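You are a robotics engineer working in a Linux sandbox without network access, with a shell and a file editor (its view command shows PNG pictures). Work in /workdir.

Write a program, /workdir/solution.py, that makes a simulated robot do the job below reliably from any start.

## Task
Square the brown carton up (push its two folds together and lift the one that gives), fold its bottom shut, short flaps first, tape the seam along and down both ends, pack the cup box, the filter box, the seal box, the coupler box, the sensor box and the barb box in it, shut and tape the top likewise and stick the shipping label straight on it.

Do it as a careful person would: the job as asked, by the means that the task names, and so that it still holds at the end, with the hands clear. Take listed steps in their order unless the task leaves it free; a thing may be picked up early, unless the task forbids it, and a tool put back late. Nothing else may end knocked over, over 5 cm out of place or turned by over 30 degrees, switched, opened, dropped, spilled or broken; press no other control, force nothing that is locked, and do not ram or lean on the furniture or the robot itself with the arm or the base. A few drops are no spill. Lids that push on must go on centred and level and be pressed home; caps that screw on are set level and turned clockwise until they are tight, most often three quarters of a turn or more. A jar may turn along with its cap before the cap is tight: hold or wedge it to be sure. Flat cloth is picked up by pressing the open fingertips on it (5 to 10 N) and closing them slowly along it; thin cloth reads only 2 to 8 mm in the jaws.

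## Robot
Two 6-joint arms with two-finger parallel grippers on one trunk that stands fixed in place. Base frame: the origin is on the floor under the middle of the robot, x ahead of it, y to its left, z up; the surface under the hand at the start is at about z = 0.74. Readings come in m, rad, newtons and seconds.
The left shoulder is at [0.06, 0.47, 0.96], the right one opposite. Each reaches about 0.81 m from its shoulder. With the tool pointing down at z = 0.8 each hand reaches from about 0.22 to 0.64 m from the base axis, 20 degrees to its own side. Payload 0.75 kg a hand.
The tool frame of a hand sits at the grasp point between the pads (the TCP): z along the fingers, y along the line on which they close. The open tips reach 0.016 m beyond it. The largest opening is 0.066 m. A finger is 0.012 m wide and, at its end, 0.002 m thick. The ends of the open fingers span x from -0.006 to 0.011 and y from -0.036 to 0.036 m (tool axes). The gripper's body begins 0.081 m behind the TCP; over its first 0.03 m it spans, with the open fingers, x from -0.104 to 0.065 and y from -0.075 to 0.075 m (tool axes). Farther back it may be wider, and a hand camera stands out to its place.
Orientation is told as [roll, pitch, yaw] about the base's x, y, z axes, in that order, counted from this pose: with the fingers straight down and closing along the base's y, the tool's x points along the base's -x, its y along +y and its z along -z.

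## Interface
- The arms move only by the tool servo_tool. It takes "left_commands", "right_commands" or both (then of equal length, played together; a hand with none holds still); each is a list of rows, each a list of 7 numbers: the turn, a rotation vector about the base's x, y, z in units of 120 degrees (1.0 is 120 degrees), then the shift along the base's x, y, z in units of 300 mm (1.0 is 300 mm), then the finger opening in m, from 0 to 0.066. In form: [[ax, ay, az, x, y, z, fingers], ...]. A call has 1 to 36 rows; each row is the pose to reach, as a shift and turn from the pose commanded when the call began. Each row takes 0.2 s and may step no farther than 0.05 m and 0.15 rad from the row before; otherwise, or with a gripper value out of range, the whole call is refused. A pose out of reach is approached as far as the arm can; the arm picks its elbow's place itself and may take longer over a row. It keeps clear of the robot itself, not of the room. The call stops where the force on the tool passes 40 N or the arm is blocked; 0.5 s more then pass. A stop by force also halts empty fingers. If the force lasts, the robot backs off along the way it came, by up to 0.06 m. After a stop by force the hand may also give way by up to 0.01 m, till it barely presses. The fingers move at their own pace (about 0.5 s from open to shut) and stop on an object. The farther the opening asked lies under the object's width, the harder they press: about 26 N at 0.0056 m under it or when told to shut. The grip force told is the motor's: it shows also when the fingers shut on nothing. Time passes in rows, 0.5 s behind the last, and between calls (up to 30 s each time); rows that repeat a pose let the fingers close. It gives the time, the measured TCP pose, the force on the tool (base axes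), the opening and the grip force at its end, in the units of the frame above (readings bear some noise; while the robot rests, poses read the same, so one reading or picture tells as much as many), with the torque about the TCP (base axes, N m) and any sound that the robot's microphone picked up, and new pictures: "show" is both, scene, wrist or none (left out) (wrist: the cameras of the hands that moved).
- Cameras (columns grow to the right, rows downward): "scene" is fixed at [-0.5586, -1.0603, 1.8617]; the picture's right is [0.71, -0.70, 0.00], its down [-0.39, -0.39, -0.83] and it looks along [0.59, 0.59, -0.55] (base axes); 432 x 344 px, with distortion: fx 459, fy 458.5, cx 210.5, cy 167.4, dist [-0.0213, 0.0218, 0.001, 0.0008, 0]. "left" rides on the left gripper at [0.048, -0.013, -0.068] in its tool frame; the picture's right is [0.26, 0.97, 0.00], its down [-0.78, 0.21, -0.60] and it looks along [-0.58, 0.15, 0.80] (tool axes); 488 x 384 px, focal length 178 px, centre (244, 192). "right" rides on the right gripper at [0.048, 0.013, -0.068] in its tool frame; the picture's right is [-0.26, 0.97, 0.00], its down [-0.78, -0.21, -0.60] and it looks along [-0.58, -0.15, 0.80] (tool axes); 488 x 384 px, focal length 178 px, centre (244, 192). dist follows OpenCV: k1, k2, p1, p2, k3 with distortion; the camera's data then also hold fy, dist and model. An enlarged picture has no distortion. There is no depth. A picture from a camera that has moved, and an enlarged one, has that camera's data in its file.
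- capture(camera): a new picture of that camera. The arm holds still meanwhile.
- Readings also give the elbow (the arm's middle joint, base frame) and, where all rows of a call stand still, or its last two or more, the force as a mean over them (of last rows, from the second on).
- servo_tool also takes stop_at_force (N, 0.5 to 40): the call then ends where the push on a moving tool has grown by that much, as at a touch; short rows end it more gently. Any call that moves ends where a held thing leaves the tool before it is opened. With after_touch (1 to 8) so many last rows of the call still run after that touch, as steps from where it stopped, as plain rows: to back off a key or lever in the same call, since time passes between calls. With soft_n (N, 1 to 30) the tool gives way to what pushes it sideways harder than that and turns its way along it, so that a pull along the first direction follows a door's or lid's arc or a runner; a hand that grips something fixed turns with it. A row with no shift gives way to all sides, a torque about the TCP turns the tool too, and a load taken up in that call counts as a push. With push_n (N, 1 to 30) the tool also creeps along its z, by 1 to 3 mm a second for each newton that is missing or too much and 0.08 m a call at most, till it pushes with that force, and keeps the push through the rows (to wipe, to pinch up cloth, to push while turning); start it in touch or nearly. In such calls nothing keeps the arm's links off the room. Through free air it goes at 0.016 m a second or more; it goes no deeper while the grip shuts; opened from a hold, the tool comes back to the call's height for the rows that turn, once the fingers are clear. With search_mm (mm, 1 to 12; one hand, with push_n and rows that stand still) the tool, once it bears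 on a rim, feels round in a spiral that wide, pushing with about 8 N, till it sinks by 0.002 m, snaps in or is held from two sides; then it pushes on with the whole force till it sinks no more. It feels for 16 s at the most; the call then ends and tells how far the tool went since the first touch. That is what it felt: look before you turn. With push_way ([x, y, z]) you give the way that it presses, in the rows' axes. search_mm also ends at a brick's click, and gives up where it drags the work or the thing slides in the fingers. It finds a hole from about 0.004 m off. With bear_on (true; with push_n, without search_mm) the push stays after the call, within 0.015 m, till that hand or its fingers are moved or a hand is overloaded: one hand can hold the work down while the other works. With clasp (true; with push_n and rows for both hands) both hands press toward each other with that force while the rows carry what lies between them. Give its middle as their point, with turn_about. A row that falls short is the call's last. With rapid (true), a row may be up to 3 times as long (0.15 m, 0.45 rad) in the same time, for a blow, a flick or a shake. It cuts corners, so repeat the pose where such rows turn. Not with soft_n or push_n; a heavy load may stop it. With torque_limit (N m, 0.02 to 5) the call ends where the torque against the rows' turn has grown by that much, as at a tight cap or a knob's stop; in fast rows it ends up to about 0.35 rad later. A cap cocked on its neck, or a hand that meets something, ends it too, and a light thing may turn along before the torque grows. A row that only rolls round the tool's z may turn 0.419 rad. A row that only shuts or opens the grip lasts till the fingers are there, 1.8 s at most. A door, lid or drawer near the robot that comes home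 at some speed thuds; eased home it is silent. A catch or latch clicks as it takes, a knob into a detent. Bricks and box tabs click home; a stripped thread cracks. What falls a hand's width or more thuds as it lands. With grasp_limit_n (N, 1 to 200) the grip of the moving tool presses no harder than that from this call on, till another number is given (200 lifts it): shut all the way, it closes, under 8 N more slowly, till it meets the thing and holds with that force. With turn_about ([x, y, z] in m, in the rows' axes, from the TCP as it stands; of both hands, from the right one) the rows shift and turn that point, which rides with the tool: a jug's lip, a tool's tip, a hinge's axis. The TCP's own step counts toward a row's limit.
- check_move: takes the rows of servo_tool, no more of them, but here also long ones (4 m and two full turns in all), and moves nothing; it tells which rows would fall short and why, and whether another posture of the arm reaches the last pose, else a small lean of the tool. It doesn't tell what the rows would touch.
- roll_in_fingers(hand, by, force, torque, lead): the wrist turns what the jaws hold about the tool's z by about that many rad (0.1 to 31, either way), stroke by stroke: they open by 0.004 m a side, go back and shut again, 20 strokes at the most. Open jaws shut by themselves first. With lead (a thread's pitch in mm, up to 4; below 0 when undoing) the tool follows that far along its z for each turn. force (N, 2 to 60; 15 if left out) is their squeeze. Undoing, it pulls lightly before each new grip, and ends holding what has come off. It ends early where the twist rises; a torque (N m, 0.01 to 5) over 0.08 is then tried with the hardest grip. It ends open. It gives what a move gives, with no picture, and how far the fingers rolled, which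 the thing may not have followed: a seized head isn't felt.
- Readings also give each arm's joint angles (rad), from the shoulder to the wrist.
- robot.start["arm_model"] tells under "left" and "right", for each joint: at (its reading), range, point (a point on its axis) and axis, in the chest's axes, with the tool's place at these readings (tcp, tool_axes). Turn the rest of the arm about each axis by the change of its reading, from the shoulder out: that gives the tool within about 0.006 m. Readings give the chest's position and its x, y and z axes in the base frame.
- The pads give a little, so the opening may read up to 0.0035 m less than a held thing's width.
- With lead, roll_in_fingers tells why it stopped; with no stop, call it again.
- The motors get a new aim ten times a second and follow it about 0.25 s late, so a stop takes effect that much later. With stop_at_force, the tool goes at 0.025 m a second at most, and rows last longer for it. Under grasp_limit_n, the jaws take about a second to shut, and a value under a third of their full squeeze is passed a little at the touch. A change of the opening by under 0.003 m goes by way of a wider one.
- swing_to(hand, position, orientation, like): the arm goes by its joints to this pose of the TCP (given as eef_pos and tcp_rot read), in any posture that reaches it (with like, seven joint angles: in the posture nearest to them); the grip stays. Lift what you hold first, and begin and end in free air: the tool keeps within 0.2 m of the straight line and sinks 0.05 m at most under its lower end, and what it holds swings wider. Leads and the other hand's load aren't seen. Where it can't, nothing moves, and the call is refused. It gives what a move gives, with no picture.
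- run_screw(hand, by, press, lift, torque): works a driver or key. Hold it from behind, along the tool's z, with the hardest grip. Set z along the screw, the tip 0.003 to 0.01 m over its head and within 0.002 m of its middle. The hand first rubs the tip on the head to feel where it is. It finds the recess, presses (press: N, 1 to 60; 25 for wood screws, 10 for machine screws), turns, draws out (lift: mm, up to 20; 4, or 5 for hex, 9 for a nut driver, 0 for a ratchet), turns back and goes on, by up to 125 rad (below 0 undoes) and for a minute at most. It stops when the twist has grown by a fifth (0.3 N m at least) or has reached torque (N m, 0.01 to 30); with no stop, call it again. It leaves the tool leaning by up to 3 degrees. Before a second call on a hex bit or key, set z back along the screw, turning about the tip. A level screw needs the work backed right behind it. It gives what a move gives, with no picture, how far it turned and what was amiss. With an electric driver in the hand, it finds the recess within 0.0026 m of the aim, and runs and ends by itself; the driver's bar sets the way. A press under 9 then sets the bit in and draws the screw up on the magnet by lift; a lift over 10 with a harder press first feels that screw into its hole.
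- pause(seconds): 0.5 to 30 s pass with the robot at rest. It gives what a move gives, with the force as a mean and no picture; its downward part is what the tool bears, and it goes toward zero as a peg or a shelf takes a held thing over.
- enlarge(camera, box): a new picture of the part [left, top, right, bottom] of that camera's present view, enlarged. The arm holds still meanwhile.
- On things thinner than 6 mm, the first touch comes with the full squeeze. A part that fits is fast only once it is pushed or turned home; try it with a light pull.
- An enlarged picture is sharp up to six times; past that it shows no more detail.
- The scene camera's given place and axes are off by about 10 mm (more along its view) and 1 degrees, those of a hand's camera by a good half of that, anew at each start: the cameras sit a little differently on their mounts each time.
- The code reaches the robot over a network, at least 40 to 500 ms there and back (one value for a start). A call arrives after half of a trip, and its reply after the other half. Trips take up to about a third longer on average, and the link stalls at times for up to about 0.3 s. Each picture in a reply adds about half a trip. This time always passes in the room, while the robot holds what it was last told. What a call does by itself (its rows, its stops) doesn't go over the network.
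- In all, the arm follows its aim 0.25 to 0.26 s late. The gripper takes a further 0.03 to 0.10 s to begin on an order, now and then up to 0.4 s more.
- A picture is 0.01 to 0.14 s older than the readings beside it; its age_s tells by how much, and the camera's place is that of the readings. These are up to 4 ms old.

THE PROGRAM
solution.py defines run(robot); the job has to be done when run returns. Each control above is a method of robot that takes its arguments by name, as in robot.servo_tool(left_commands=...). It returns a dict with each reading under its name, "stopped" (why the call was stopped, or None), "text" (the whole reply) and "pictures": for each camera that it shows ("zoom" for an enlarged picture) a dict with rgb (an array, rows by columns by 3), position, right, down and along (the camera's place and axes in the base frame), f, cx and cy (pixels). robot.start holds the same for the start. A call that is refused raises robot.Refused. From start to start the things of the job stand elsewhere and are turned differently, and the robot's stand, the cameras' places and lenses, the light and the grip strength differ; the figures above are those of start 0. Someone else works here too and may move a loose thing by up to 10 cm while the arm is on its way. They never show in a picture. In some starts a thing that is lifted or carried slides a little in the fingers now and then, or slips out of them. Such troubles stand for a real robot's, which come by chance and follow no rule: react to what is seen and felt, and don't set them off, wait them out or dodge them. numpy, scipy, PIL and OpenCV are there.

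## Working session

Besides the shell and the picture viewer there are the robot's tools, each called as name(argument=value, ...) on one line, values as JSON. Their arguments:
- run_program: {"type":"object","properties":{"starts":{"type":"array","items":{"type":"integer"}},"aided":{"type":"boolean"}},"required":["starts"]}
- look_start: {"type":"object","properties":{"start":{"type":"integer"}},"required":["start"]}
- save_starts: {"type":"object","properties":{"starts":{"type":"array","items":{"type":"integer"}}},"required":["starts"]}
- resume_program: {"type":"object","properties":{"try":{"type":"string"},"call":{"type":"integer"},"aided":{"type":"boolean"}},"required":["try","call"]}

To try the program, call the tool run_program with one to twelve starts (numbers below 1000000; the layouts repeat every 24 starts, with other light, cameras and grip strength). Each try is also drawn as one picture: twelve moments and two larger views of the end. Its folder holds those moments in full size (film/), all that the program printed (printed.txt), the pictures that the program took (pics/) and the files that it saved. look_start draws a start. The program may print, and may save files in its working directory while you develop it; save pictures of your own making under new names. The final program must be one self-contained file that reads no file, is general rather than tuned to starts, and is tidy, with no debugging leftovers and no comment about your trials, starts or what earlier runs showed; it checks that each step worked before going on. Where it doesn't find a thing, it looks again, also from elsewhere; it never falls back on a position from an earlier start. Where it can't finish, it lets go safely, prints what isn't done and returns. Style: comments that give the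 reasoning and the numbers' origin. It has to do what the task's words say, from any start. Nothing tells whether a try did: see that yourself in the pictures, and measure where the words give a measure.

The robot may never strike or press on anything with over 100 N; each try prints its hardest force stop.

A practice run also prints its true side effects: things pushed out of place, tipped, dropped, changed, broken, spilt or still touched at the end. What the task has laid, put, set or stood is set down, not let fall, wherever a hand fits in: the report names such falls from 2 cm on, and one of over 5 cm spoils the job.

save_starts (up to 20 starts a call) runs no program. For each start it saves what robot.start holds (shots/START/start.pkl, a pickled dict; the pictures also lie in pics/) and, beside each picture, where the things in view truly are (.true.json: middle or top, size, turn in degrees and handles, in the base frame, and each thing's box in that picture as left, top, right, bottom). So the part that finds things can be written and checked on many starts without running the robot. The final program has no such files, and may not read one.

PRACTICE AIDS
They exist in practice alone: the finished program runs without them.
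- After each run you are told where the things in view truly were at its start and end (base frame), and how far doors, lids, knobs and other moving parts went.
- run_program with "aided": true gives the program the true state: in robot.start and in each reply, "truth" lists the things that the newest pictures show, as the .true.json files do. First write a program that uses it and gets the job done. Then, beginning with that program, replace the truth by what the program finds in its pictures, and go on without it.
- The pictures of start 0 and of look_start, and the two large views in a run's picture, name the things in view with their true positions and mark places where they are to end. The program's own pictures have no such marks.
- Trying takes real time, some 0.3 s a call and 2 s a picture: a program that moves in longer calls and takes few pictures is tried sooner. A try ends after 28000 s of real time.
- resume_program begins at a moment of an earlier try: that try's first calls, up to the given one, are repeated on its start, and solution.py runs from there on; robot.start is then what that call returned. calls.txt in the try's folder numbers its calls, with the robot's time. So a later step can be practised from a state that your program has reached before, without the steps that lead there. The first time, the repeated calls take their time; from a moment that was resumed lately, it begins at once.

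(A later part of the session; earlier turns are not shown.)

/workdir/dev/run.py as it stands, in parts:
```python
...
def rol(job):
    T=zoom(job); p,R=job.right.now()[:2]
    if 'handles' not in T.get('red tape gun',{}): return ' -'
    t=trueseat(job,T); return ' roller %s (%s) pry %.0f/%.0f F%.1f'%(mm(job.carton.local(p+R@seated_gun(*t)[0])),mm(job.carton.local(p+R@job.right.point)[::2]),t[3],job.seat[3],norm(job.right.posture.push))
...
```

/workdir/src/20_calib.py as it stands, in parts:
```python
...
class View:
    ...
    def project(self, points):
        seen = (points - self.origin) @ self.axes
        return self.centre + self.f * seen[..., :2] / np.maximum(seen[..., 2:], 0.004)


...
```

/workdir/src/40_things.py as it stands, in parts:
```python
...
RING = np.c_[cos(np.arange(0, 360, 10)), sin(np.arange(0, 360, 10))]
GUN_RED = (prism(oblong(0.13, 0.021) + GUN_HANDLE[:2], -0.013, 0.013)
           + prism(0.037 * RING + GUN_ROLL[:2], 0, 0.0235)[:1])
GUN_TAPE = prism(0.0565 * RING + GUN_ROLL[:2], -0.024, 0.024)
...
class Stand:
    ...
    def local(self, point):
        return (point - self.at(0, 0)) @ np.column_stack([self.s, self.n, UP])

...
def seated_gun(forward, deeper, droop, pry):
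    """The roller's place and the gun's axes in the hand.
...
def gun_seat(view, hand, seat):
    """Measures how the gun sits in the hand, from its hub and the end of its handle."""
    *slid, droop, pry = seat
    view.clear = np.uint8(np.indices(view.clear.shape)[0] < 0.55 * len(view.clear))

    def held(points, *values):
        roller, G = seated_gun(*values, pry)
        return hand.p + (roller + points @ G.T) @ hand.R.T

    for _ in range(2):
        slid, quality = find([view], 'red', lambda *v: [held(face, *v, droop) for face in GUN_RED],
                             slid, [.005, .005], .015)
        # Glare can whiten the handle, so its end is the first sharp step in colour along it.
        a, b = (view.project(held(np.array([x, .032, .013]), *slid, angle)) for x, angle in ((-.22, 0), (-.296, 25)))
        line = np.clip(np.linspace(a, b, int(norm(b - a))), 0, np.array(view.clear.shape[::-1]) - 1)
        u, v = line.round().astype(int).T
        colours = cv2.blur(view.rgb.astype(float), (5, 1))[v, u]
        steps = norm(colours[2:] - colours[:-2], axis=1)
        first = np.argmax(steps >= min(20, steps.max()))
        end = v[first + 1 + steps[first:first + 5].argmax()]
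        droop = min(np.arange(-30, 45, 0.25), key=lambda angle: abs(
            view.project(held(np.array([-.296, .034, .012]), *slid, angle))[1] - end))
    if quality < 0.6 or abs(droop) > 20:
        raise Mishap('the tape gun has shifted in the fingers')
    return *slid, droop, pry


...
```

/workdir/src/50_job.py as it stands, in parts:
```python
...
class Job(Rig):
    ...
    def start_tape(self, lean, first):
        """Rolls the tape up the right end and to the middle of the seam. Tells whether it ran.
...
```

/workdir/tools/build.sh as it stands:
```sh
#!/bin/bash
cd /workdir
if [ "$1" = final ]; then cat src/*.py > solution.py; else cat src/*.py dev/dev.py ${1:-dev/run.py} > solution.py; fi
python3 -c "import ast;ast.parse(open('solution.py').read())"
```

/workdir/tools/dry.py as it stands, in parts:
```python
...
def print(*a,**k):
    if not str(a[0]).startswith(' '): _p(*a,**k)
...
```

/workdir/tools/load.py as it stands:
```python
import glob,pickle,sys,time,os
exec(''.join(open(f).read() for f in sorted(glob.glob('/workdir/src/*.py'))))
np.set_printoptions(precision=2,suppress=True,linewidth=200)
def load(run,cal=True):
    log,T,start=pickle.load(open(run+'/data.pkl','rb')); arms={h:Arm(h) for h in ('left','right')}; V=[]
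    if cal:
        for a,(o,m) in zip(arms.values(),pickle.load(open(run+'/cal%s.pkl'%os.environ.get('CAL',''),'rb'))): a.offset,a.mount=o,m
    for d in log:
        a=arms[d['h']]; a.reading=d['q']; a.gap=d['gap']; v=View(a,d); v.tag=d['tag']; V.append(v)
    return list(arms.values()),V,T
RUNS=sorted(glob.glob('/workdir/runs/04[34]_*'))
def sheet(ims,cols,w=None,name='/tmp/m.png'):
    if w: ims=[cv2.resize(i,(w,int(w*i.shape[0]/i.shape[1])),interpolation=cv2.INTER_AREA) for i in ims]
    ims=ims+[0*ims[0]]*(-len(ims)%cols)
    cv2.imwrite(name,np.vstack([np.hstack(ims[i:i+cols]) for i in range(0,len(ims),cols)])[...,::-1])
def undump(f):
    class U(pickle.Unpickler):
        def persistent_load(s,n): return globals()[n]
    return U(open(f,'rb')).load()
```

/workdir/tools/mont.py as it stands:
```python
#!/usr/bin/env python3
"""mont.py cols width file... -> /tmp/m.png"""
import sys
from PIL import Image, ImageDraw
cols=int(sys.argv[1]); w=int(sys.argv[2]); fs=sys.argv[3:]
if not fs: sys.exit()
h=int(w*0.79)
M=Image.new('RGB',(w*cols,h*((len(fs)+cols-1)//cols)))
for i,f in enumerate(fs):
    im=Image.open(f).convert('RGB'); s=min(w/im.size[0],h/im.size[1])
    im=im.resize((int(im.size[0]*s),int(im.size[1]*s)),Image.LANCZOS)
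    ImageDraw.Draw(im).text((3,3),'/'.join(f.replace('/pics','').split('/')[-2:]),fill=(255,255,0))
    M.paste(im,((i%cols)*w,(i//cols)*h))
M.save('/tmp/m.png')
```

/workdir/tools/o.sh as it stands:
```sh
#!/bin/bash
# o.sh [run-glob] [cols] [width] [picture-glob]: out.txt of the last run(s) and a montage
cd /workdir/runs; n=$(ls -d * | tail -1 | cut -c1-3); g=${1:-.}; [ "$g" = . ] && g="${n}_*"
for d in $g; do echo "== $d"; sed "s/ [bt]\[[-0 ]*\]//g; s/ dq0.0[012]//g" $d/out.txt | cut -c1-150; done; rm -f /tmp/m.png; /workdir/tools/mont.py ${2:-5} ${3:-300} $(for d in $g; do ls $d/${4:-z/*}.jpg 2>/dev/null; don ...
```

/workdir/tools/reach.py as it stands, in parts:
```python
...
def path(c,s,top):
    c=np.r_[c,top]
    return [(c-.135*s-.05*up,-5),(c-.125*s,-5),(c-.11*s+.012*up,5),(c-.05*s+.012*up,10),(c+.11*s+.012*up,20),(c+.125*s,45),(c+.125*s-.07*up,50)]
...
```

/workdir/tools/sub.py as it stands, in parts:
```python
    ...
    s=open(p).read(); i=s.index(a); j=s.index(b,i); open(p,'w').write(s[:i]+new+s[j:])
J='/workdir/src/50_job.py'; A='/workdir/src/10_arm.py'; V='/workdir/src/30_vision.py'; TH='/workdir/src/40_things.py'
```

```bash
cd /workdir; sed -n '/bring_to_gun/,/turn_back/p' runs/093_start10/out.txt | head -50 | cut -c1-170; echo; grep -A14 "spread_flaps" runs/093_start15/out.txt | cut -c1-170; for d in runs/093_*; do echo -n "${d#*start}: "; grep -E "snap|<" $d/out.txt | sed 's/\[[0-9]*\].*run_tape.*//; s/ //g; s/seat.*//' | cut -c1-110 | tr '\n' '|'; grep -oE "tint[0-9]*" $d/out.txt | tr '\n' ' '; grep "   label" $d/out.txt; done
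```

```text
[130] 309s bring_to_gun C 344 -66 869 y-34 t90
[139] 332s fold_short_flaps C 343 -65 869 y-34 t90 b[91 95 0 -0]
[164] 393s hold_seam C 346 -65 869 y-33 t90 b[shut] t[-0 - - -]
[174] 429s take_gun C 345 -66 869 y-33 t90 GUN -3 15 d5 p-1
   seat 2 2 d2.5 p0.0 true -3 16 d5.0 p-0.6 q0.81
 r r <5 p-0> snapr <3 p0> snap   seat 1 2 d2.8 p0.0 true -4 15 d4.7 p-1.1 q0.84
 <7 p-0> rr <2 p0> snap!! run_tape: no tape came off the roll
Trying to shut and tape the bottom: no tape came off the roll.
[254] 619s hold_seam C 343 -65 869 y-33 t90
[264] 655s take_gun C 343 -66 869 y-33 t90 GUN -3 16 d4 p-0
   seat 2 2 d2.0 p0.0 true -2 16 d4.0 p-0.5 q0.82
 r <8 p-0> snapr <3 p0> snap   seat 2 1 d2.0 p0.0 true -3 15 d4.2 p-0.8 q0.83
 <7 p-0> <3 p0>!! run_tape: no tape came off the roll
Trying to shut and tape the bottom: no tape came off the roll.
[344] 847s hold_seam C 341 -66 869 y-33 t90
[354] 882s take_gun C 341 -67 869 y-33 t90 GUN -2 15 d4 p-0
   seat 2 2 d1.8 p0.0 true -2 15 d3.7 p-0.3 q0.81
 r r r <6 p-0> r r r r <2 p0> rr rrr r <2 p-0> r r r <4 p0> snap[401] 997s run_tape C 344 -67 869 y-32 t90 GUN 1 11 d2 p1
   seat 3 2 d0.8 p0.0 true -2 13 d1.9 p0.3 q0.83
[416] 1045s return_gun C 344 -66 869 y-32 t90 t[- - - -0]
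 tint20  tint16 [424] 1061s check_tape t[- -0 - -]
[436] 1101s turn_back C 289 72 869 y-88 t90
[551] 1404s bring_to_gun C 441 70 790 y-36 t90 t[-11 -11 -44 -43]
[560] 1429s fold_short_flaps t[95 96 -44 -]
[586] 1495s hold_seam t[shut]
[596] 1530s take_gun GUN -4 19 d3 p-0
   seat 2 7 d2.0 p0.0 true -3 18 d2.9 p-0.3 q0.85
 r r r <4 p-9> r rr r <-1 p1> rr rrr r <-2 p-1> r r r <2 p8> snap[642] 1641s run_tape C 441 69 790 y-36 t90 GUN 2 18 d4 p6
   seat 5 8 d2.2 p0.0 true -1 18 d2.7 p-0.1 q0.83
[657] 1687s return_gun
 tint15  tint19 [664] 1701s check_tape
[675] 1735s take_label
[686] 1771s lay_label C 442 70 790 y-36 t90 label 396 -40 840 y-124 t0 [0.84, 0.841]
[698] 1833s press_label C 442 72 790 y-35 t90 label 397 -39 840 y-124 t0 [0.84, 0.84]
   label -26 -36 1.4 q0.96
[704] 1843s stick_label label 397 -39 840 y-124 t0 [0.84, 0.84]
Done.
real 1897s

    [285] spread_flaps:786 r 15 -1 3 dq0.02 g2
[292] 658s spread_flaps C 458 44 790 y-94 t90 t[-34 - -46 -44]
 bare0.00 [303] 681s pack
 bare0.00 [314] 705s pack
 bare0.00 [325] 727s pack
 bare0.00 [336] 750s pack
!! pack: it found no way there; nothing moved
Trying to pack the sensor box: it found no way there; nothing moved.
!! pack: it found no way there; nothing moved
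Trying to pack the sensor box: it found no way there; nothing moved.
 bare0.09 [392] 887s pack
 bare0.07 [404] 911s pack C 462 38 790 y-95 t90 t[-34 -31 -46 -44]
[415] 936s bring_to_gun C 462 48 790 y-39 t90 t[-12 -12 -46 -44]
[424] 957s fold_short_flaps t[97 99 -46 -]
[450] 1016s hold_seam C 465 48 790 y-38 t90 t[shut]
[460] 1046s take_gun C 465 47 790 y-38 t90 GUN -4 8 d6 p-0
1: rrr<5p-0>rrrr<5p0>rrrrrrrrrr<5p-0>rrr<8p0>snap|rrr<4p-5>rrrr<2p0>rrrrrrr<3p-0>rrr<6p5>snaprsnap|tint20 tint19 tint16 tint21    label -27 -32 2.1 q0.89
10: rr<5p-0>snapr<3p0>snap|<7p-0>rr<2p0>snap!!run_tape:notapecameofftheroll|r<8p-0>snapr<3p0>snap|<7p-0><3p0>!!run_tape:notapecameofftheroll|rrr<6p-0>rrrr<2p0>rrrrrr<2p-0>rrr<4p0>snap|rrr<4p-9>rrrr<-1p1>rrrrrr<-2p-1>rrr<2p8>snap|tint20 tint16 tint15 tint19    label -26 -36 1.4 q0.96
15: rrr<1p-0>rrrr<-1p0>rrrrrr<0p-0>rrr<-0p0>snap|rsnaprrr<-1p-9>r[478]roll:670r16-19-8dq0.04g22|r<6p11>r[482]ease:684r7411dq0.02g24|rsnap|rsnaprr<-2p-11>rrrrr<-6p0>rrrrrr<-6p-0>rrr<-12p6>snap|tint20 tint14 tint16 tint17    label -27 -35 0.1 q0.94
16: rrr<3p-0>rrrr<2p0>rrrrrrrr<3p-0>rrr<6p0>snap|rrr<-2p-11>rrrr<-3p0>rrrrrrrrr<-4p-0>rrr<-2p9>snap|tint18 tint18 tint15 tint19    label -28 -35 1.1 q0.97
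17: rrr<2p-0>rrrrr<2p0>rrrrrrrr<3p-0>rrr<6p0>snap|rsnaprsnaprrr<3p-4>rrrrr<2p0>rrrrrrrr<2p-0>rrrsnapr<2p3>snap|tint21 tint16 tint14 tint19    label -29 -34 0.9 q0.96
18: rr<1p-12>rrrr<-0p0>rrrrrrrr<-2p-0>rrrrr<2p13>snap|rsnaprsnaprr<4p-14>rrrr<-2p0>rrrrrr<-3p-0>rrr<-3p15>snap|tint21 tint17 tint15 tint20    label -27 -35 0.5 q0.93
21: rr<3p-9>rrrrr<1p0>rrrrrrrr<2p-0>rrrr<4p14>snap|rsnaprr<-1p-15>rrrrr<-3p0>rrrrrrr<-5p-3>rrrr<-1p13>snap|tint19 tint16 tint12 tint19    label -25 -36 -0.5 q0.95
22: rrr<2p-0>rrrr<2p0>rrrrrr<4p-0>rrr<5p0>snap|rsnaprrr<1p-7>rrrr<-1p0>rrrrrr<-0p-0>rrr<-2p8>snap|tint21 tint16 tint18 tint17    label -27 -32 0.3 q0.93
23: rrr<9p-0>rrrr<5p0>rrrrrr<4p-0>rrr<6p0>snap|rrr<8p-7>rrrr<2p0>|rrrrrr<1p-0>rrrsnapr<-1p6>snap|[536]<lambda>:903l4-313dq0.04g66|tint19 tint15 tint14 tint17    label -27 -38 -0.4 q0.95
3: <15p-9>rrrr<4p0>rrrrrrrr<4p-0>rrr<8p12>snap|<15p-6>rrr<-0p0>rrrrrrr<-0p-0>rrr<-2p11>snap|tint19 tint17 tint14 tint18    label -27 -35 0.9 q0.95
5: rrr<1p-12>rrrr<-2p0>rrrrrrr<-2p-0>rrr<2p11>snap|rsnaprsnaprrr<-0p-18>rrrrr<-5p0>rrrrrrrrr<-4p-0>rrrr<-4p16>snap|tint18 tint13 tint15 tint17    label -25 -36 0.1 q0.96
8: rrr<2p-0>rr<0p0>snap|rrr<-0p-1>rrr<-0p0>rrrrrrr<-1p-0>rrr<5p0>snap|rsnaprrr<1p-9>rrrr<-3p0>rrrrrr<-3p-0>rrrsnapr<-1p10>snap|tint19 tint18 tint13 tint20    label -25 -34 0.4 q0.96
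```

```bash
cd /workdir; cat tools/legs.py; python3 tools/legs.py '093_*'
```

```text
# legs.py runs... : the ends of the carton, rectified (1 px = 0.5 mm; lines every 16 mm)
import sys
exec(open('/workdir/tools/load.py').read())
ims=[]
for r in sys.argv[1:]:
  for f in sorted(glob.glob('/workdir/runs/%s/v/t*_seam.pkl'%r)):
    view,c=undump(f); side=view.arm.side
    d=np.arange(-.04,.08,.0005); n=np.arange(-.045,.045,.0005)
    P=np.array([c.at(side*(END+min(x,0)),0,SKIN-max(x,0)) for x in d])[:,None]+n[None,:,None]*c.n
    uv=view.project(P).astype(np.float32); im=cv2.remap(view.rgb[...,::-1].copy(),uv[...,0],uv[...,1],cv2.INTER_CUBIC)
    im[84:]=cv2.convertScaleAbs(im[84:],alpha=150/np.percentile(im[84:,:,2],50))
    for k in range(5): im[84+32*k,:14]=255
    im[:10,90]=255
    cv2.putText(im,f.split('start')[1].split('/')[0]+f[-11:-9]+view.arm.name[0],(2,22),0,.5,(255,255,255)); ims.append(im)
ims+=[ims[0]*0]*(-len(ims)%8); cv2.imwrite('/tmp/m.png',np.vstack([np.hstack(ims[i:i+8]) for i in range(0,len(ims),8)]))
```

View /tmp/m.png

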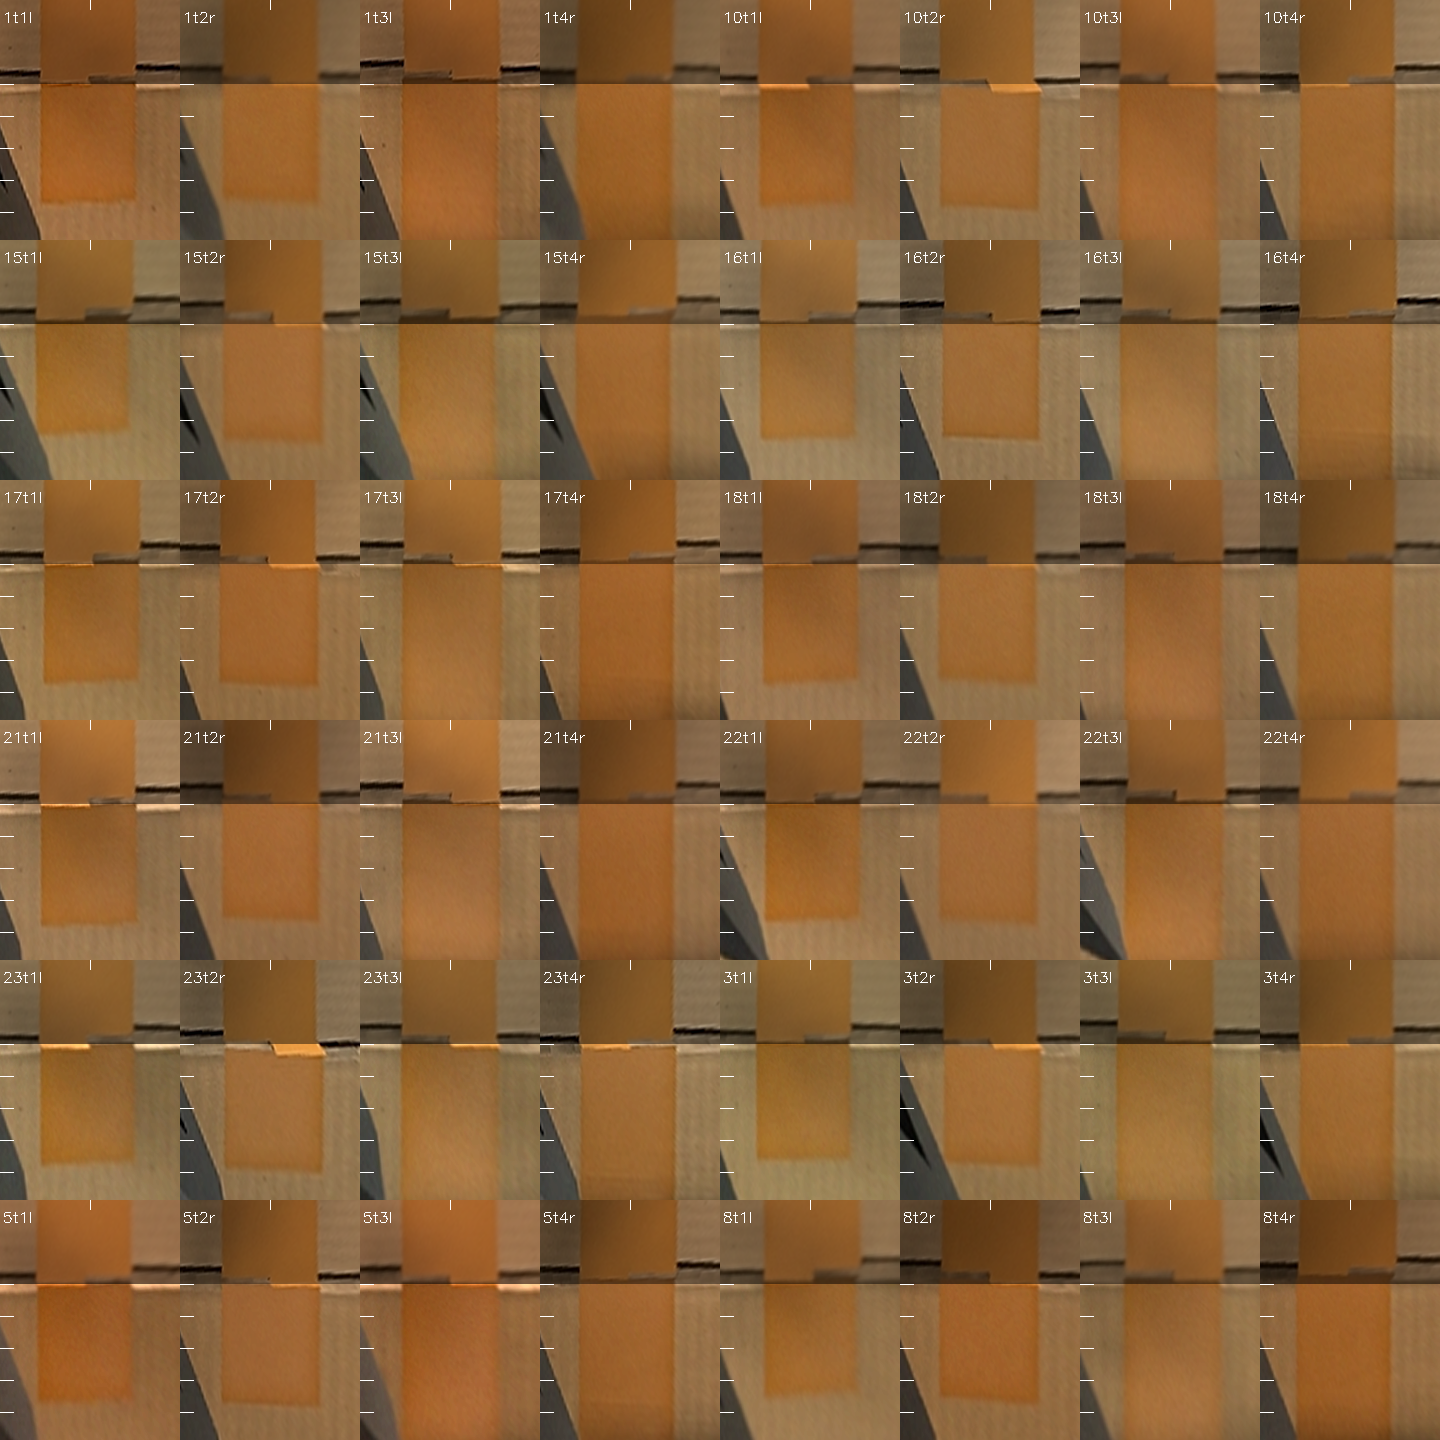

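```bash
cd /workdir; grep -A3 "take_gun" runs/093_start3/out.txt runs/093_start8/out.txt -h | cut -c1-120; for d in runs/093_*; do echo -n "${d#*start}: "; grep -m1 "seat" $d/out.txt; done; cat > dev/cfg.py <<'E'
plan='job.start_tape(-63,-.097)'; fine=('roll','start_tape','ease'); chunk=7; probe='rol(job)'
E
tools/build.sh
```

```text
[173] 407s take_gun C 348 -65 869 y-34 t90 GUN 16 22 d11 p-0
   seat 31 17 d10.0 p0.0 true 17 21 d10.6 p0.4 q0.81
 r r r r    [184] roll:670 r -11 11 6 dq0.03 g24
 <15 p-9> r r rr <4 p0> r r rr rrr r <4 p-0> r r r <8 p12> snap[220] 521s run_tape C 350 -66 869 y-34 t90 GUN 28 21 d9 p
--
[413] 1029s take_gun GUN -6 11 d3 p-0
   seat 5 3 d1.8 p0.0 true -5 11 d3.3 p-0.5 q0.82
 r r r    [424] roll:670 r -21 18 4 dq0.04 g23
 <15 p-6> r r r <-0 p0> r rr rrr r <-0 p-0> r r r <-2 p11> snap[459] 1135s run_tape C 443 64 790 y-37 t90 GUN 8 13 d3 p9
--
[173] 384s take_gun C 346 -19 869 y-30 t90 GUN -1 15 d5 p1
   seat -2 4 d4.5 p0.0 true -1 15 d5.1 p0.3 q0.83
 r r r <2 p-0> r r <0 p0> snap   seat -2 4 d6.0 p0.0 true -1 15 d6.4 p-0.2 q0.84
 r r r <-0 p-1> r r r <-0 p0> r r r rrr r <-1 p-0> r r r <5 p0> snap[244] 532s run_tape C 348 -18 869 y-29 t90 GUN -4 8 
--
[447] 1051s take_gun C 432 112 790 y-33 t90 GUN -1 15 d4 p0
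   seat -2 5 d3.8 p0.0 true -0 15 d4.0 p0.7 q0.82
 r snapr r r <1 p-9> r rr r <-3 p0> r r rrr r <-3 p-0> r r r snapr <-1 p10> snap[493] 1150s run_tape C 432 111 790 y-33 
   seat -0 7 d5.0 p0.0 true 1 15 d3.8 p1.2 q0.81
1:    seat 6 10 d6.8 p0.0 true 4 6 d8.1 p0.4 q0.85
10:    seat 2 2 d2.5 p0.0 true -3 16 d5.0 p-0.6 q0.81
15:    seat -3 5 d4.8 p0.0 true -6 8 d5.3 p-0.3 q0.77
16:    seat -0 3 d4.5 p0.0 true -6 1 d6.3 p0.5 q0.84
17:    seat 6 5 d6.0 p0.0 true 5 2 d6.5 p0.7 q0.79
18:    seat 4 7 d3.2 p0.0 true -3 13 d4.8 p-0.1 q0.86
21:    seat 2 2 d3.5 p0.0 true -1 10 d4.3 p0.7 q0.82
22:    seat -2 4 d4.5 p0.0 true -5 1 d4.7 p0.3 q0.83
23:    seat 5 6 d2.8 p0.0 true -2 23 d3.8 p-0.5 q0.89
3:    seat 31 17 d10.0 p0.0 true 17 21 d10.6 p0.4 q0.81
5:    seat 1 5 d3.8 p0.0 true -1 11 d4.8 p-0.1 q0.82
8:    seat -2 4 d4.5 p0.0 true -1 15 d5.1 p0.3 q0.83
```

resume_program(try="093_start10", call=174, aided=true)

```text
start 10: the program ran to its end; ended at 506 s after 60 calls; force stops 0; side effects: carton back bottom is still touched; carton front bottom is still touched; tape gun is still touched; picture: runs/094_start10/film.png
truly, at the start (base frame, m): brown carton middle [0.379, 0.09, 0.742], turned -90.0 degrees; cup box middle [0.592, 0.485, 0.765], turned -171.0 degrees; brown carton inside top [0.336, 0.09, 0.823], turned -90.0 degrees; filter box middle [0.497, 0.474, 0.765], turned -178.0 degrees; seal box middle [0.601, 0.405, 0.765], turned -176.0 degrees; coupler box middle [0.505, 0.395, 0.765], turned -169.0 degrees; sensor box middle [0.609, 0.326, 0.765], turned -170.0 degrees; barb box middle [0.514, 0.315, 0.765], turned -177.0 degrees; shipping label middle [0.422, -0.43, 0.815], turned -90.0 degrees; brown carton front bottom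 flap middle [0.29, 0.09, 0.742], turned to 0.0 degrees (shut 90.0, open 0.0); brown carton back bottom flap middle [0.29, -0.07, 0.751], turned to 0.0 degrees (shut 90.0, open 0.0); brown carton left bottom flap middle [0.294, 0.12, 0.748], turned to 0.0 degrees (shut 90.0, open 0.0); brown carton back wall middle [0.378, -0.07, 0.751], turned to 178.0 degrees (shut 90.0, open 0.0); brown carton left wall middle [0.378, 0.12, 0.748], turned to 2.0 degrees (shut 90.0, open 0.0); brown carton right bottom flap middle [0.294, -0.1, 0.745], turned to -0.0 degrees (shut 90.0, open 0.0); brown carton right wall middle [0.378, -0.1, 0.745], turned to 2.0 degrees (shut 90.0, open 0.0)
truly, at the end (base frame, m): brown carton middle [0.343, -0.067, 0.869], turned -33.0 degrees; cup box middle [0.592, 0.485, 0.765], turned -171.0 degrees; brown carton inside top [0.388, 0.002, 0.911], turned -33.0 degrees; filter box middle [0.497, 0.474, 0.765], turned -178.0 degrees; seal box middle [0.601, 0.405, 0.765], turned -176.0 degrees; coupler box middle [0.505, 0.395, 0.765], turned -169.0 degrees; sensor box middle [0.609, 0.326, 0.765], turned -170.0 degrees; barb box middle [0.514, 0.315, 0.765], turned -177.0 degrees; shipping label middle [0.422, -0.43, 0.815], turned -90.0 degrees; brown carton left bottom flap middle [0.329, 0.039, 0.913], turned to 90.0 degrees (shut 90.0, open 0.0); red tape gun middle [0.638, -0.148, 0.957], turned 143.0 degrees; brown carton left wall middle [0.296, 0.062, 0.869], turned to 88.5 degrees (shut 90.0, open 0.0); brown carton back bottom flap middle [0.414, 0.034, 0.917], turned to 90.3 degrees (shut 90.0, open 0.0); brown carton front bottom flap middle [0.365, -0.033, 0.917], turned to 90.3 degrees (shut 90.0, open 0.0); brown carton back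 wall middle [0.436, 0.068, 0.869], turned to 91.5 degrees (shut 90.0, open 0.0); brown carton left top flap middle [0.296, 0.062, 0.784], turned to -0.0 degrees (shut 90.0, open 0.0)
truly, parts that move: brown carton front bottom flap turns from 90 (shut) to 0 (open) degrees: 0 at the start, 0 to 90.3 on the way, 90.3 at the end; brown carton back bottom flap turns from 90 (shut) to 0 (open) degrees: 0 at the start, -1.3 to 90.3 on the way, 90.3 at the end; brown carton left bottom flap turns from 90 (shut) to 0 (open) degrees: 0 at the start, -3.5 to 93.5 on the way, 90 at the end; brown carton back wall turns from 90 (shut) to 0 (open) degrees: 178 at the start, 45 to 178 on the way, 91.5 at the end; brown carton left wall turns from 90 (shut) to 0 (open) degrees: 2 at the start, 2 to 123.9 on the way, 88.5 at the end; brown carton right bottom flap turns from 90 (shut) to 0 (open) degrees: -0 at the start, -2.2 to 96.8 on the way, 90 at the end; brown carton right wall turns from 90 (shut) to 0 (open) degrees: 2 at the start, 2 to 135 on the way, 88.8 at the end; brown carton left top flap turns from 90 (shut) to 0 (open) degrees: 0 at the start, 0 to 0 on the way, -0 at the end
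```

```bash
cd /workdir; tools/o.sh . 7 220
```

```text
== 094_start10
resumed 174 dt -0.5 dq 0.002
   seat 2 1 d2.2 p0.0 true -3 16 d5.0 p-0.1 q0.82
    [177] start_tape:696 roller -130 19 -45 (-126 -45) pry -1/0 F0.0
    [179] roll:670 roller -128 21 -43 (-122 -43) pry -1/0 F4.0
    [181] roll:670 roller -128 19 -43 (-121 -43) pry -1/-0 F5.0
    [183] roll:670 roller -128 19 -44 (-121 -44) pry -1/-0 F6.0
    [185] roll:670 roller -128 18 -44 (-120 -41) pry -2/-0 F6.0
    [187] roll:670 roller -127 19 -33 (-121 -29) pry -2/-0 F6.0
    [189] roll:670 roller -127 19 -23 (-120 -19) pry -2/-0 F6.0
    [191] roll:670 roller -127 18 -15 (-120 -8) pry -3/-0 F6.0
    [193] roll:670 roller -126 20 -13 (-119 -8) pry -2/-0 F6.0
 <6 p-0>    [195] ease:684 roller -128 21 -10 (-120 -5) pry -2/-0 F0.0
    [197] start_tape:700 roller -128 20 -6 (-120 -0) pry -3/0 F0.0
    [199] start_tape:700 roller -121 19 7 (-115 10) pry -2/0 F0.0
    [201] start_tape:700 roller -124 18 19 (-117 19) pry -2/0 F0.0
    [203] start_tape:700 roller -124 19 21 (-117 21) pry -2/0 F0.0
    [205] start_tape:700 roller -120 20 18 (-115 17) pry -2/0 F0.0
    [207] start_tape:700 roller -121 19 19 (-116 17) pry -1/0 F0.0
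    [209] start_tape:700 roller -125 19 27 (-119 24) pry -2/0 F0.0
    [211] start_tape:700 roller -121 19 30 (-118 27) pry -1/0 F0.0
    [213] start_tape:702 roller -97 19 20 (-93 17) pry -1/0 F0.0
    [215] roll:670 roller -98 20 14 (-93 11) pry -2/0 F4.0
    [217] roll:670 roller -95 18 14 (-93 11) pry -1/0 F5.0
    [219] roll:670 roller -89 19 14 (-86 11) pry -1/0 F6.0
    [221] roll:670 roller -60 18 14 (-58 11) pry -1/0 F6.0
    [223] roll:670 roller -44 18 14 (-43 11) pry -1/0 F6.0
    [225] roll:670 roller -19 16 14 (-17 11) pry -1/0 F6.0
    [227] roll:670 roller -5 20 14 (-3 12) pry -1/0 F6.0
    [229] roll:670 roller -3 16 14 (-0 11) pry -1/0 F6.0
 <3 p0>    [231] ease:684 roller 0 16 15 (3 12) pry -1/0 F0.0
real 102s
```

View /tmp/m.png

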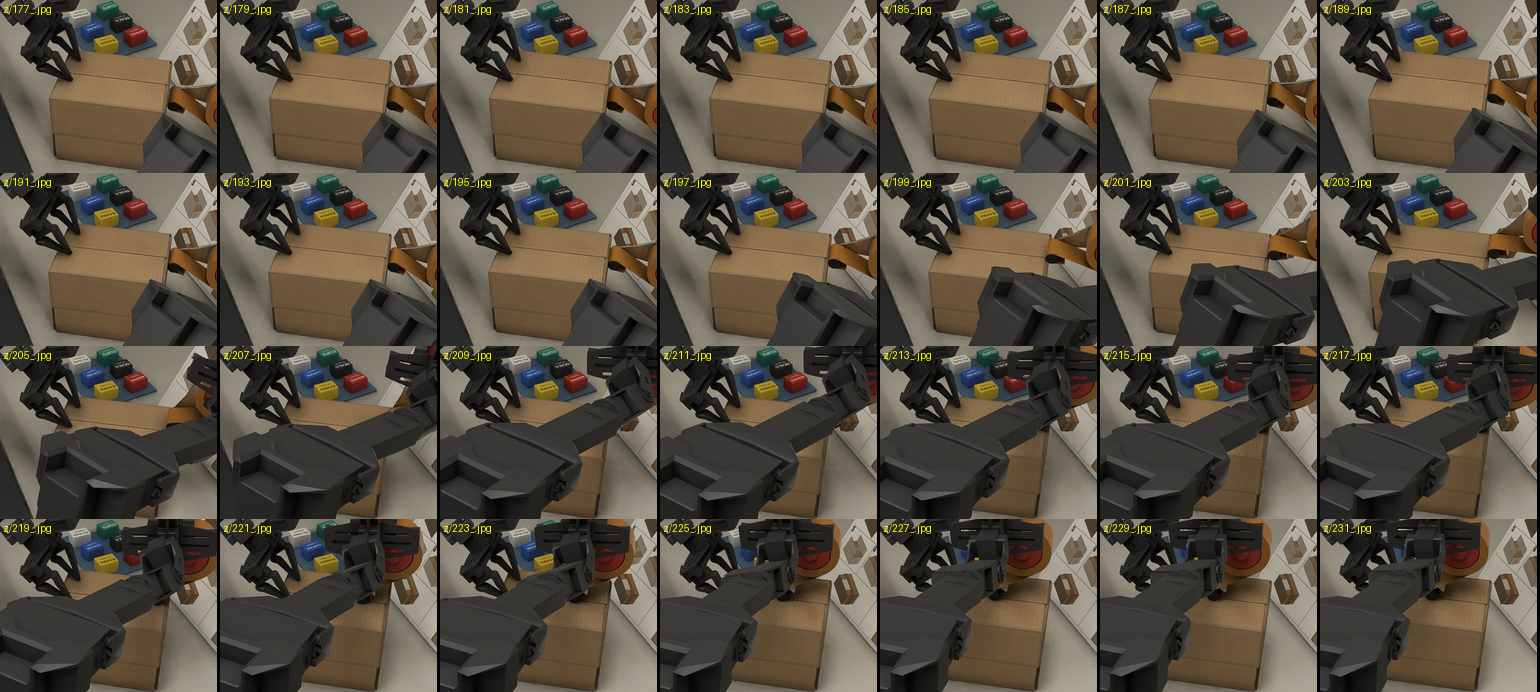

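```bash
cd /workdir; cat > tools/noff.py <<'E'
exec(open('/workdir/tools/load.py').read())
for d in sorted(glob.glob('runs/%s'%sys.argv[1]),key=lambda d:int(d.split('start')[1])):
    out=open(d+'/out.txt').read(); name=os.path.basename(d)
    for n in re.findall(r'\[(\d+)\] \d+s take_gun',out):
        S,_,T,_,_=undump('states/%s_%s.pkl'%(name,n)); c=S['carton']
        f=[f for f in sorted(glob.glob(d+'/v/*_seat.pkl')) if int(os.path.basename(f)[:3])>int(n)][0]
        (view,),hand,t=undump(f); est=np.array(gun_seat(view,hand,np.zeros(4)))
        k='bottom' if c.rim>.9 else 'top'
        ins=T['inside'].get('centre',T['inside'].get('top')); sh=c.local(np.array(ins))
        dr=seated_gun(*t)[0]-seated_gun(*est)[0]
        print(name[9:],k[0],'carton true-est s%.0f n%.0f'%tuple(sh[:2]*1e3),'| roller true-est x%.0f y%.0f z%.0f'%tuple(dr*1e3),'| off seam %.0f'%((dr[2]-sh[1])*1e3),'| deeper est %.0f true %.0f droop %.1f %.1f'%(est[1]*1e3,(t[1]-sh[1])*1e3,est[2],t[2]))
E
python3 tools/noff.py '093_*'; cat src/20_calib.py
```

```text
1 b carton true-est s3 n-10 | roller true-est x-4 y1 z-2 | off seam 8 | deeper est 10 true 16 droop 6.8 8.1
1 t carton true-est s4 n-8 | roller true-est x-4 y0 z-3 | off seam 6 | deeper est 6 true 9 droop 5.0 5.9
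3 b carton true-est s-6 n-2 | roller true-est x-14 y1 z6 | off seam 8 | deeper est 17 true 23 droop 10.0 10.6
3 t carton true-est s-4 n1 | roller true-est x-10 y-2 z12 | off seam 11 | deeper est 3 true 10 droop 1.8 3.3
5 b carton true-est s3 n-4 | roller true-est x-2 y-0 z9 | off seam 13 | deeper est 5 true 15 droop 3.8 4.8
5 t carton true-est s5 n-3 | roller true-est x-2 y-0 z9 | off seam 12 | deeper est 4 true 13 droop 3.2 4.2
8 b carton true-est s5 n-4 | roller true-est x0 y1 z12 | off seam 16 | deeper est 4 true 18 droop 4.5 5.1
8 t carton true-est s7 n-1 | roller true-est x1 y2 z10 | off seam 11 | deeper est 5 true 16 droop 3.8 4.0
10 b carton true-est s-0 n2 | roller true-est x-6 y-2 z19 | off seam 17 | deeper est 2 true 13 droop 2.5 5.0
10 b carton true-est s2 n1 | roller true-est x-6 y-2 z18 | off seam 17 | deeper est 2 true 14 droop 2.0 4.0
10 b carton true-est s2 n3 | roller true-est x-5 y-1 z17 | off seam 14 | deeper est 2 true 12 droop 1.8 3.7
10 t carton true-est s1 n3 | roller true-est x-6 y-1 z13 | off seam 10 | deeper est 7 true 15 droop 2.0 2.9
15 b carton true-est s-2 n-5 | roller true-est x-3 y-1 z4 | off seam 9 | deeper est 5 true 13 droop 4.8 5.3
15 t carton true-est s-1 n-4 | roller true-est x-3 y-2 z4 | off seam 8 | deeper est 5 true 12 droop 4.8 5.3
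16 b carton true-est s-5 n-6 | roller true-est x-7 y2 z2 | off seam 9 | deeper est 3 true 8 droop 4.5 6.3
16 t carton true-est s-3 n-4 | roller true-est x-7 y1 z-5 | off seam -1 | deeper est 10 true 8 droop 4.0 4.0
17 b carton true-est s3 n-5 | roller true-est x-2 y2 z-1 | off seam 4 | deeper est 5 true 7 droop 6.0 6.5
17 t carton true-est s4 n-3 | roller true-est x-3 y0 z1 | off seam 4 | deeper est 5 true 7 droop 3.5 4.3
18 b carton true-est s-4 n-3 | roller true-est x-7 y-0 z9 | off seam 12 | deeper est 7 true 15 droop 3.2 4.8
18 t carton true-est s-2 n-1 | roller true-est x-7 y-2 z8 | off seam 9 | deeper est 2 true 9 droop 1.8 2.6
21 b carton true-est s-0 n-1 | roller true-est x-4 y2 z10 | off seam 11 | deeper est 2 true 11 droop 3.5 4.3
21 t carton true-est s0 n0 | roller true-est x-4 y3 z7 | off seam 7 | deeper est 4 true 11 droop 5.5 5.4
22 b carton true-est s-0 n-8 | roller true-est x-3 y1 z-3 | off seam 5 | deeper est 4 true 9 droop 4.5 4.7
22 t carton true-est s1 n-6 | roller true-est x-4 y1 z-2 | off seam 4 | deeper est 4 true 7 droop 4.5 5.2
23 b carton true-est s3 n7 | roller true-est x-7 y-2 z19 | off seam 12 | deeper est 6 true 16 droop 2.8 3.8
23 t carton true-est s2 n7 | roller true-est x-8 y-1 z20 | off seam 13 | deeper est 8 true 19 droop 4.5 5.5
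# ---------------------------------------------------------------- cameras

# Corners of a finger, in tool axes from its tip's inner face, with a small margin.
FINGER = np.array([[-.008, -.002, .002], [.012, -.002, .002], [-.008, .005, .002], [.012, .005, .002],
                   [-.024, -.002, -.1], [.02, -.002, -.08], [-.024, .055, -.1], [.02, .05, -.075]])

# Postures that spread every joint over its range while the poster and the table stay in sight.
# They suit both arms, which mirror each other, and keep each hand high on its own side.
CALIBRATION = np.array([
    [.8, .2, 1.1, 0, 1.8, .8], [-.3, .3, 2, 1.5, 1.2, .4], [.7, .4, 1.4, 2.7, -.4, -1.4],
    [.6, .4, 1.7, 2.8, .3, .2], [.7, .6, .9, 2.5, -1.4, 1], [1, -.1, 2.1, 1.7, -.4, 1.2],
    [.6, .4, 1.8, -.4, -.3, 2.5], [-.3, .2, 2, -1.8, -1.1, 1.7], [.4, .4, 1.5, -2, -.9, 1.4],
    [.7, 0, 2, -.5, .2, 1.5], [1.1, -.1, 2.2, -1.7, 1, .3], [.9, .2, 2.1, -1.7, .9, -.8],
    [.2, .3, 1.6, -2, -.9, -2.4], [1.1, 0, 1.7, 2.5, -1.1, -2.7], [.3, -.1, 1.6, -.1, 1.4, .3]])
# What is to be expected of the six joint offsets (rad) and the camera's shift (m) and turn (rad).
DOUBT = np.array([.035, .012, .012, .045, .045, .045] + [.004] * 3 + [.005] * 3)


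class View:
    """A picture from a hand's camera."""

    def __init__(self, arm, picture):
        self.arm, self.reading, self.rgb = arm, arm.reading, picture['rgb']
        self.f, self.centre = picture['f'], np.array([picture['cx'], picture['cy']]) - 0.5
        p, R = arm.chain(self.reading)[:2]
        self.seat = R.T @ (picture['position'] - p)
        self.seat_axes = R.T @ np.column_stack([picture[way] for way in ('right', 'down', 'along')])
        self.locate()
        p, R = arm.now()[:2]
        self.clear = np.ones(self.rgb.shape[:2], np.uint8)  # where the fingers hide nothing
        for side in (1, -1):
            corners = self.project(p + (FINGER + [0, arm.gap / 2, 0]) * [1, side, 1] @ R.T)
            cv2.fillConvexPoly(self.clear, cv2.convexHull(corners.astype(np.int32)), 0)

    def locate(self):
        arm = self.arm
        p, R = arm.chain(self.reading + arm.offset)[:2]
        self.origin = p + R @ (self.seat + arm.mount[:3])
        self.axes = R @ Rotation.from_rotvec(arm.mount[3:]).as_matrix() @ self.seat_axes

    def project(self, points):
        seen = (points - self.origin) @ self.axes
        return self.centre + self.f * seen[..., :2] / np.maximum(seen[..., 2:], 0.004)


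def features(view):
    """Rays (in camera axes) to the distinct spots of a picture, and their RootSIFT descriptors."""
    grey = cv2.cvtColor(view.rgb, cv2.COLOR_RGB2GRAY)
    grey = cv2.convertScaleAbs(grey, alpha=220 / np.percentile(grey, 98))
    spots, looks = cv2.SIFT_create(800, contrastThreshold=0.025).detectAndCompute(
        grey, cv2.erode(view.clear, np.ones((15, 15))))
    if len(spots) < 2:
        return np.tile(UP, (2, 1)), np.zeros((2, 128))
    # SIFT doubles the picture, which shifts its spots by a quarter of a pixel.
    across = (np.array([spot.pt for spot in spots]) - 0.25 - view.centre) / view.f
    return unit(np.c_[across, np.ones(len(spots))]), np.sqrt(looks / looks.sum(1, keepdims=True))


def calibrate(arms, views):
    """Sets the joint offsets and camera mounts so that all rays to one and the same spot meet.

    The shoulders' known places and the links' lengths give the frame and the scale.
    Returns the largest doubt (rad) that is left in a joint offset.
    """
    found = [features(view) for view in views]
    matches = []
    for i, (rays, looks) in enumerate(found):
        for j, (other_rays, other_looks) in enumerate(found[:i]):
            distance = 1 - looks @ other_looks.T
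            best = distance.argmin(1)
            nearest, second = np.partition(distance, 1, axis=1)[:, :2].T
            good = (nearest < 0.6 * second) & (distance.argmin(0)[best] == np.arange(len(best)))
            matches += [(i, j, rays[k], other_rays[best[k]]) for k in np.flatnonzero(good)]
    if len(matches) < 200:
        return np.inf
    i, j, rays, other_rays = map(np.array, zip(*matches))

    def misses(x):
        for arm, values in zip(arms, x.reshape(2, 12) * DOUBT):
            arm.offset, arm.mount = values[:6], values[6:]
        for view in views:
            view.locate()
        origins, turns = np.array([v.origin for v in views]), np.array([v.axes for v in views])
        a, b = np.einsum('nij,nj->ni', turns[i], rays), np.einsum('nij,nj->ni', turns[j], other_rays)
        base = origins[i] - origins[j]
        across_a, across_b = np.cross(base, a), np.cross(base, b)
        return views[0].f * (across_a * b).sum(1) / np.sqrt((across_a ** 2 + across_b ** 2).sum(1))

    x = np.zeros(24)
    for tolerance in np.geomspace(12, 0.5, 16):  # in pixels; false matches drop out as it narrows
        miss = misses(x)
        slope = np.column_stack([misses(x + nudge) - miss for nudge in 1e-3 * np.eye(24)]) / 1e-3
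        step = np.zeros(24)
        for _ in range(4):
            weight = 1 / (tolerance * (1 + ((miss + slope @ step) / tolerance) ** 2)) ** 2
            normal = slope.T * weight @ slope + np.eye(24)
            step = -np.linalg.solve(normal, slope.T * weight @ miss + x)
        x += step
    misses(x)
    return (np.sqrt(np.diag(np.linalg.inv(normal))).reshape(2, 12) * DOUBT)[:, :5].max()
```

```bash
cd /workdir; cat > tools/noff2.py <<'E'
exec(open('/workdir/tools/load.py').read())
D=[]
for d in sorted(glob.glob('runs/%s'%sys.argv[1]),key=lambda d:int(d.split('start')[1])):
    out=open(d+'/out.txt').read(); name=os.path.basename(d)
    for n in re.findall(r'\[(\d+)\] \d+s take_gun',out)[-2:]:
        S,_,T,_,_=undump('states/%s_%s.pkl'%(name,n)); c=S['carton']
        f=[f for f in sorted(glob.glob(d+'/v/*_seat.pkl')) if int(os.path.basename(f)[:3])>int(n)][0]
        (view,),hand,t=undump(f); sh=c.local(np.array(T['inside'].get('centre',T['inside'].get('top')))); D.append((view,hand,t,sh,S))
src=open('src/40_things.py').read()
for r,h,hh in eval(sys.argv[2]):
    exec(src.replace('0.037 * RING','%g * RING'%r).replace('0.0235','%g'%h).replace('.0235]','%g]'%h).replace('.034, .012]','.034, %g]'%hh))
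    E=[]
    for view,hand,t,sh,S in D:
        est=np.array(gun_seat(view,hand,np.zeros(4))); dr=seated_gun(*t)[0]-seated_gun(*est)[0]
        E.append([dr[0]*1e3-.7*sh[0]*1e3,(dr[2]-sh[1])*1e3,t[2]-est[2],est[0]*1e3,est[1]*1e3,*(view.arm.mount[:3]*1e3),(view.arm.shoulder[2]-.96)*1e3])
    E=np.array(E); print(r,h,hh,E.mean(0),E.std(0)); print(np.corrcoef(E.T)[1])
ims=[]
for view,hand,t,sh,S in D[2:10:2]:
    est=np.array(gun_seat(view,hand,np.zeros(4))); o,G=seated_gun(*est); im=view.rgb.copy()
    cv2.polylines(im,[view.project(hand.p+(o+f@G.T)@hand.R.T).round().astype(np.int32) for f in GUN_RED[::5]],True,(0,255,0),1); ims.append(im)
sheet(ims,4,380)
E
python3 tools/noff2.py '093_*' '[(.038,.028,.012),(.038,.028,.015),(.037,.0235,.012)]'
```

```text
0.038 0.028 0.012 [-5.16  0.19 -0.89  3.61 10.32 -1.15  1.46 -2.63  0.75] [2.45 4.25 0.65 6.51 2.49 4.74 2.68 3.57 1.59]
[-0.52  1.    0.64  0.49 -0.03 -0.02  0.2  -0.18  0.61]
0.038 0.028 0.015 [-5.88  2.85  0.18  3.57 10.03 -1.15  1.46 -2.63  0.75] [2.39 4.41 0.73 6.33 2.29 4.74 2.68 3.57 1.59]
[-0.55  1.    0.67  0.57  0.05 -0.07  0.23 -0.13  0.62]
0.037 0.0235 0.012 [-5.2   8.85  0.85  2.52  5.53 -1.15  1.46 -2.63  0.75] [2.21 3.85 0.51 6.57 3.17 4.74 2.68 3.57 1.59]
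[-0.19  1.    0.52  0.06 -0.22  0.12  0.02 -0.24  0.4 ]
```

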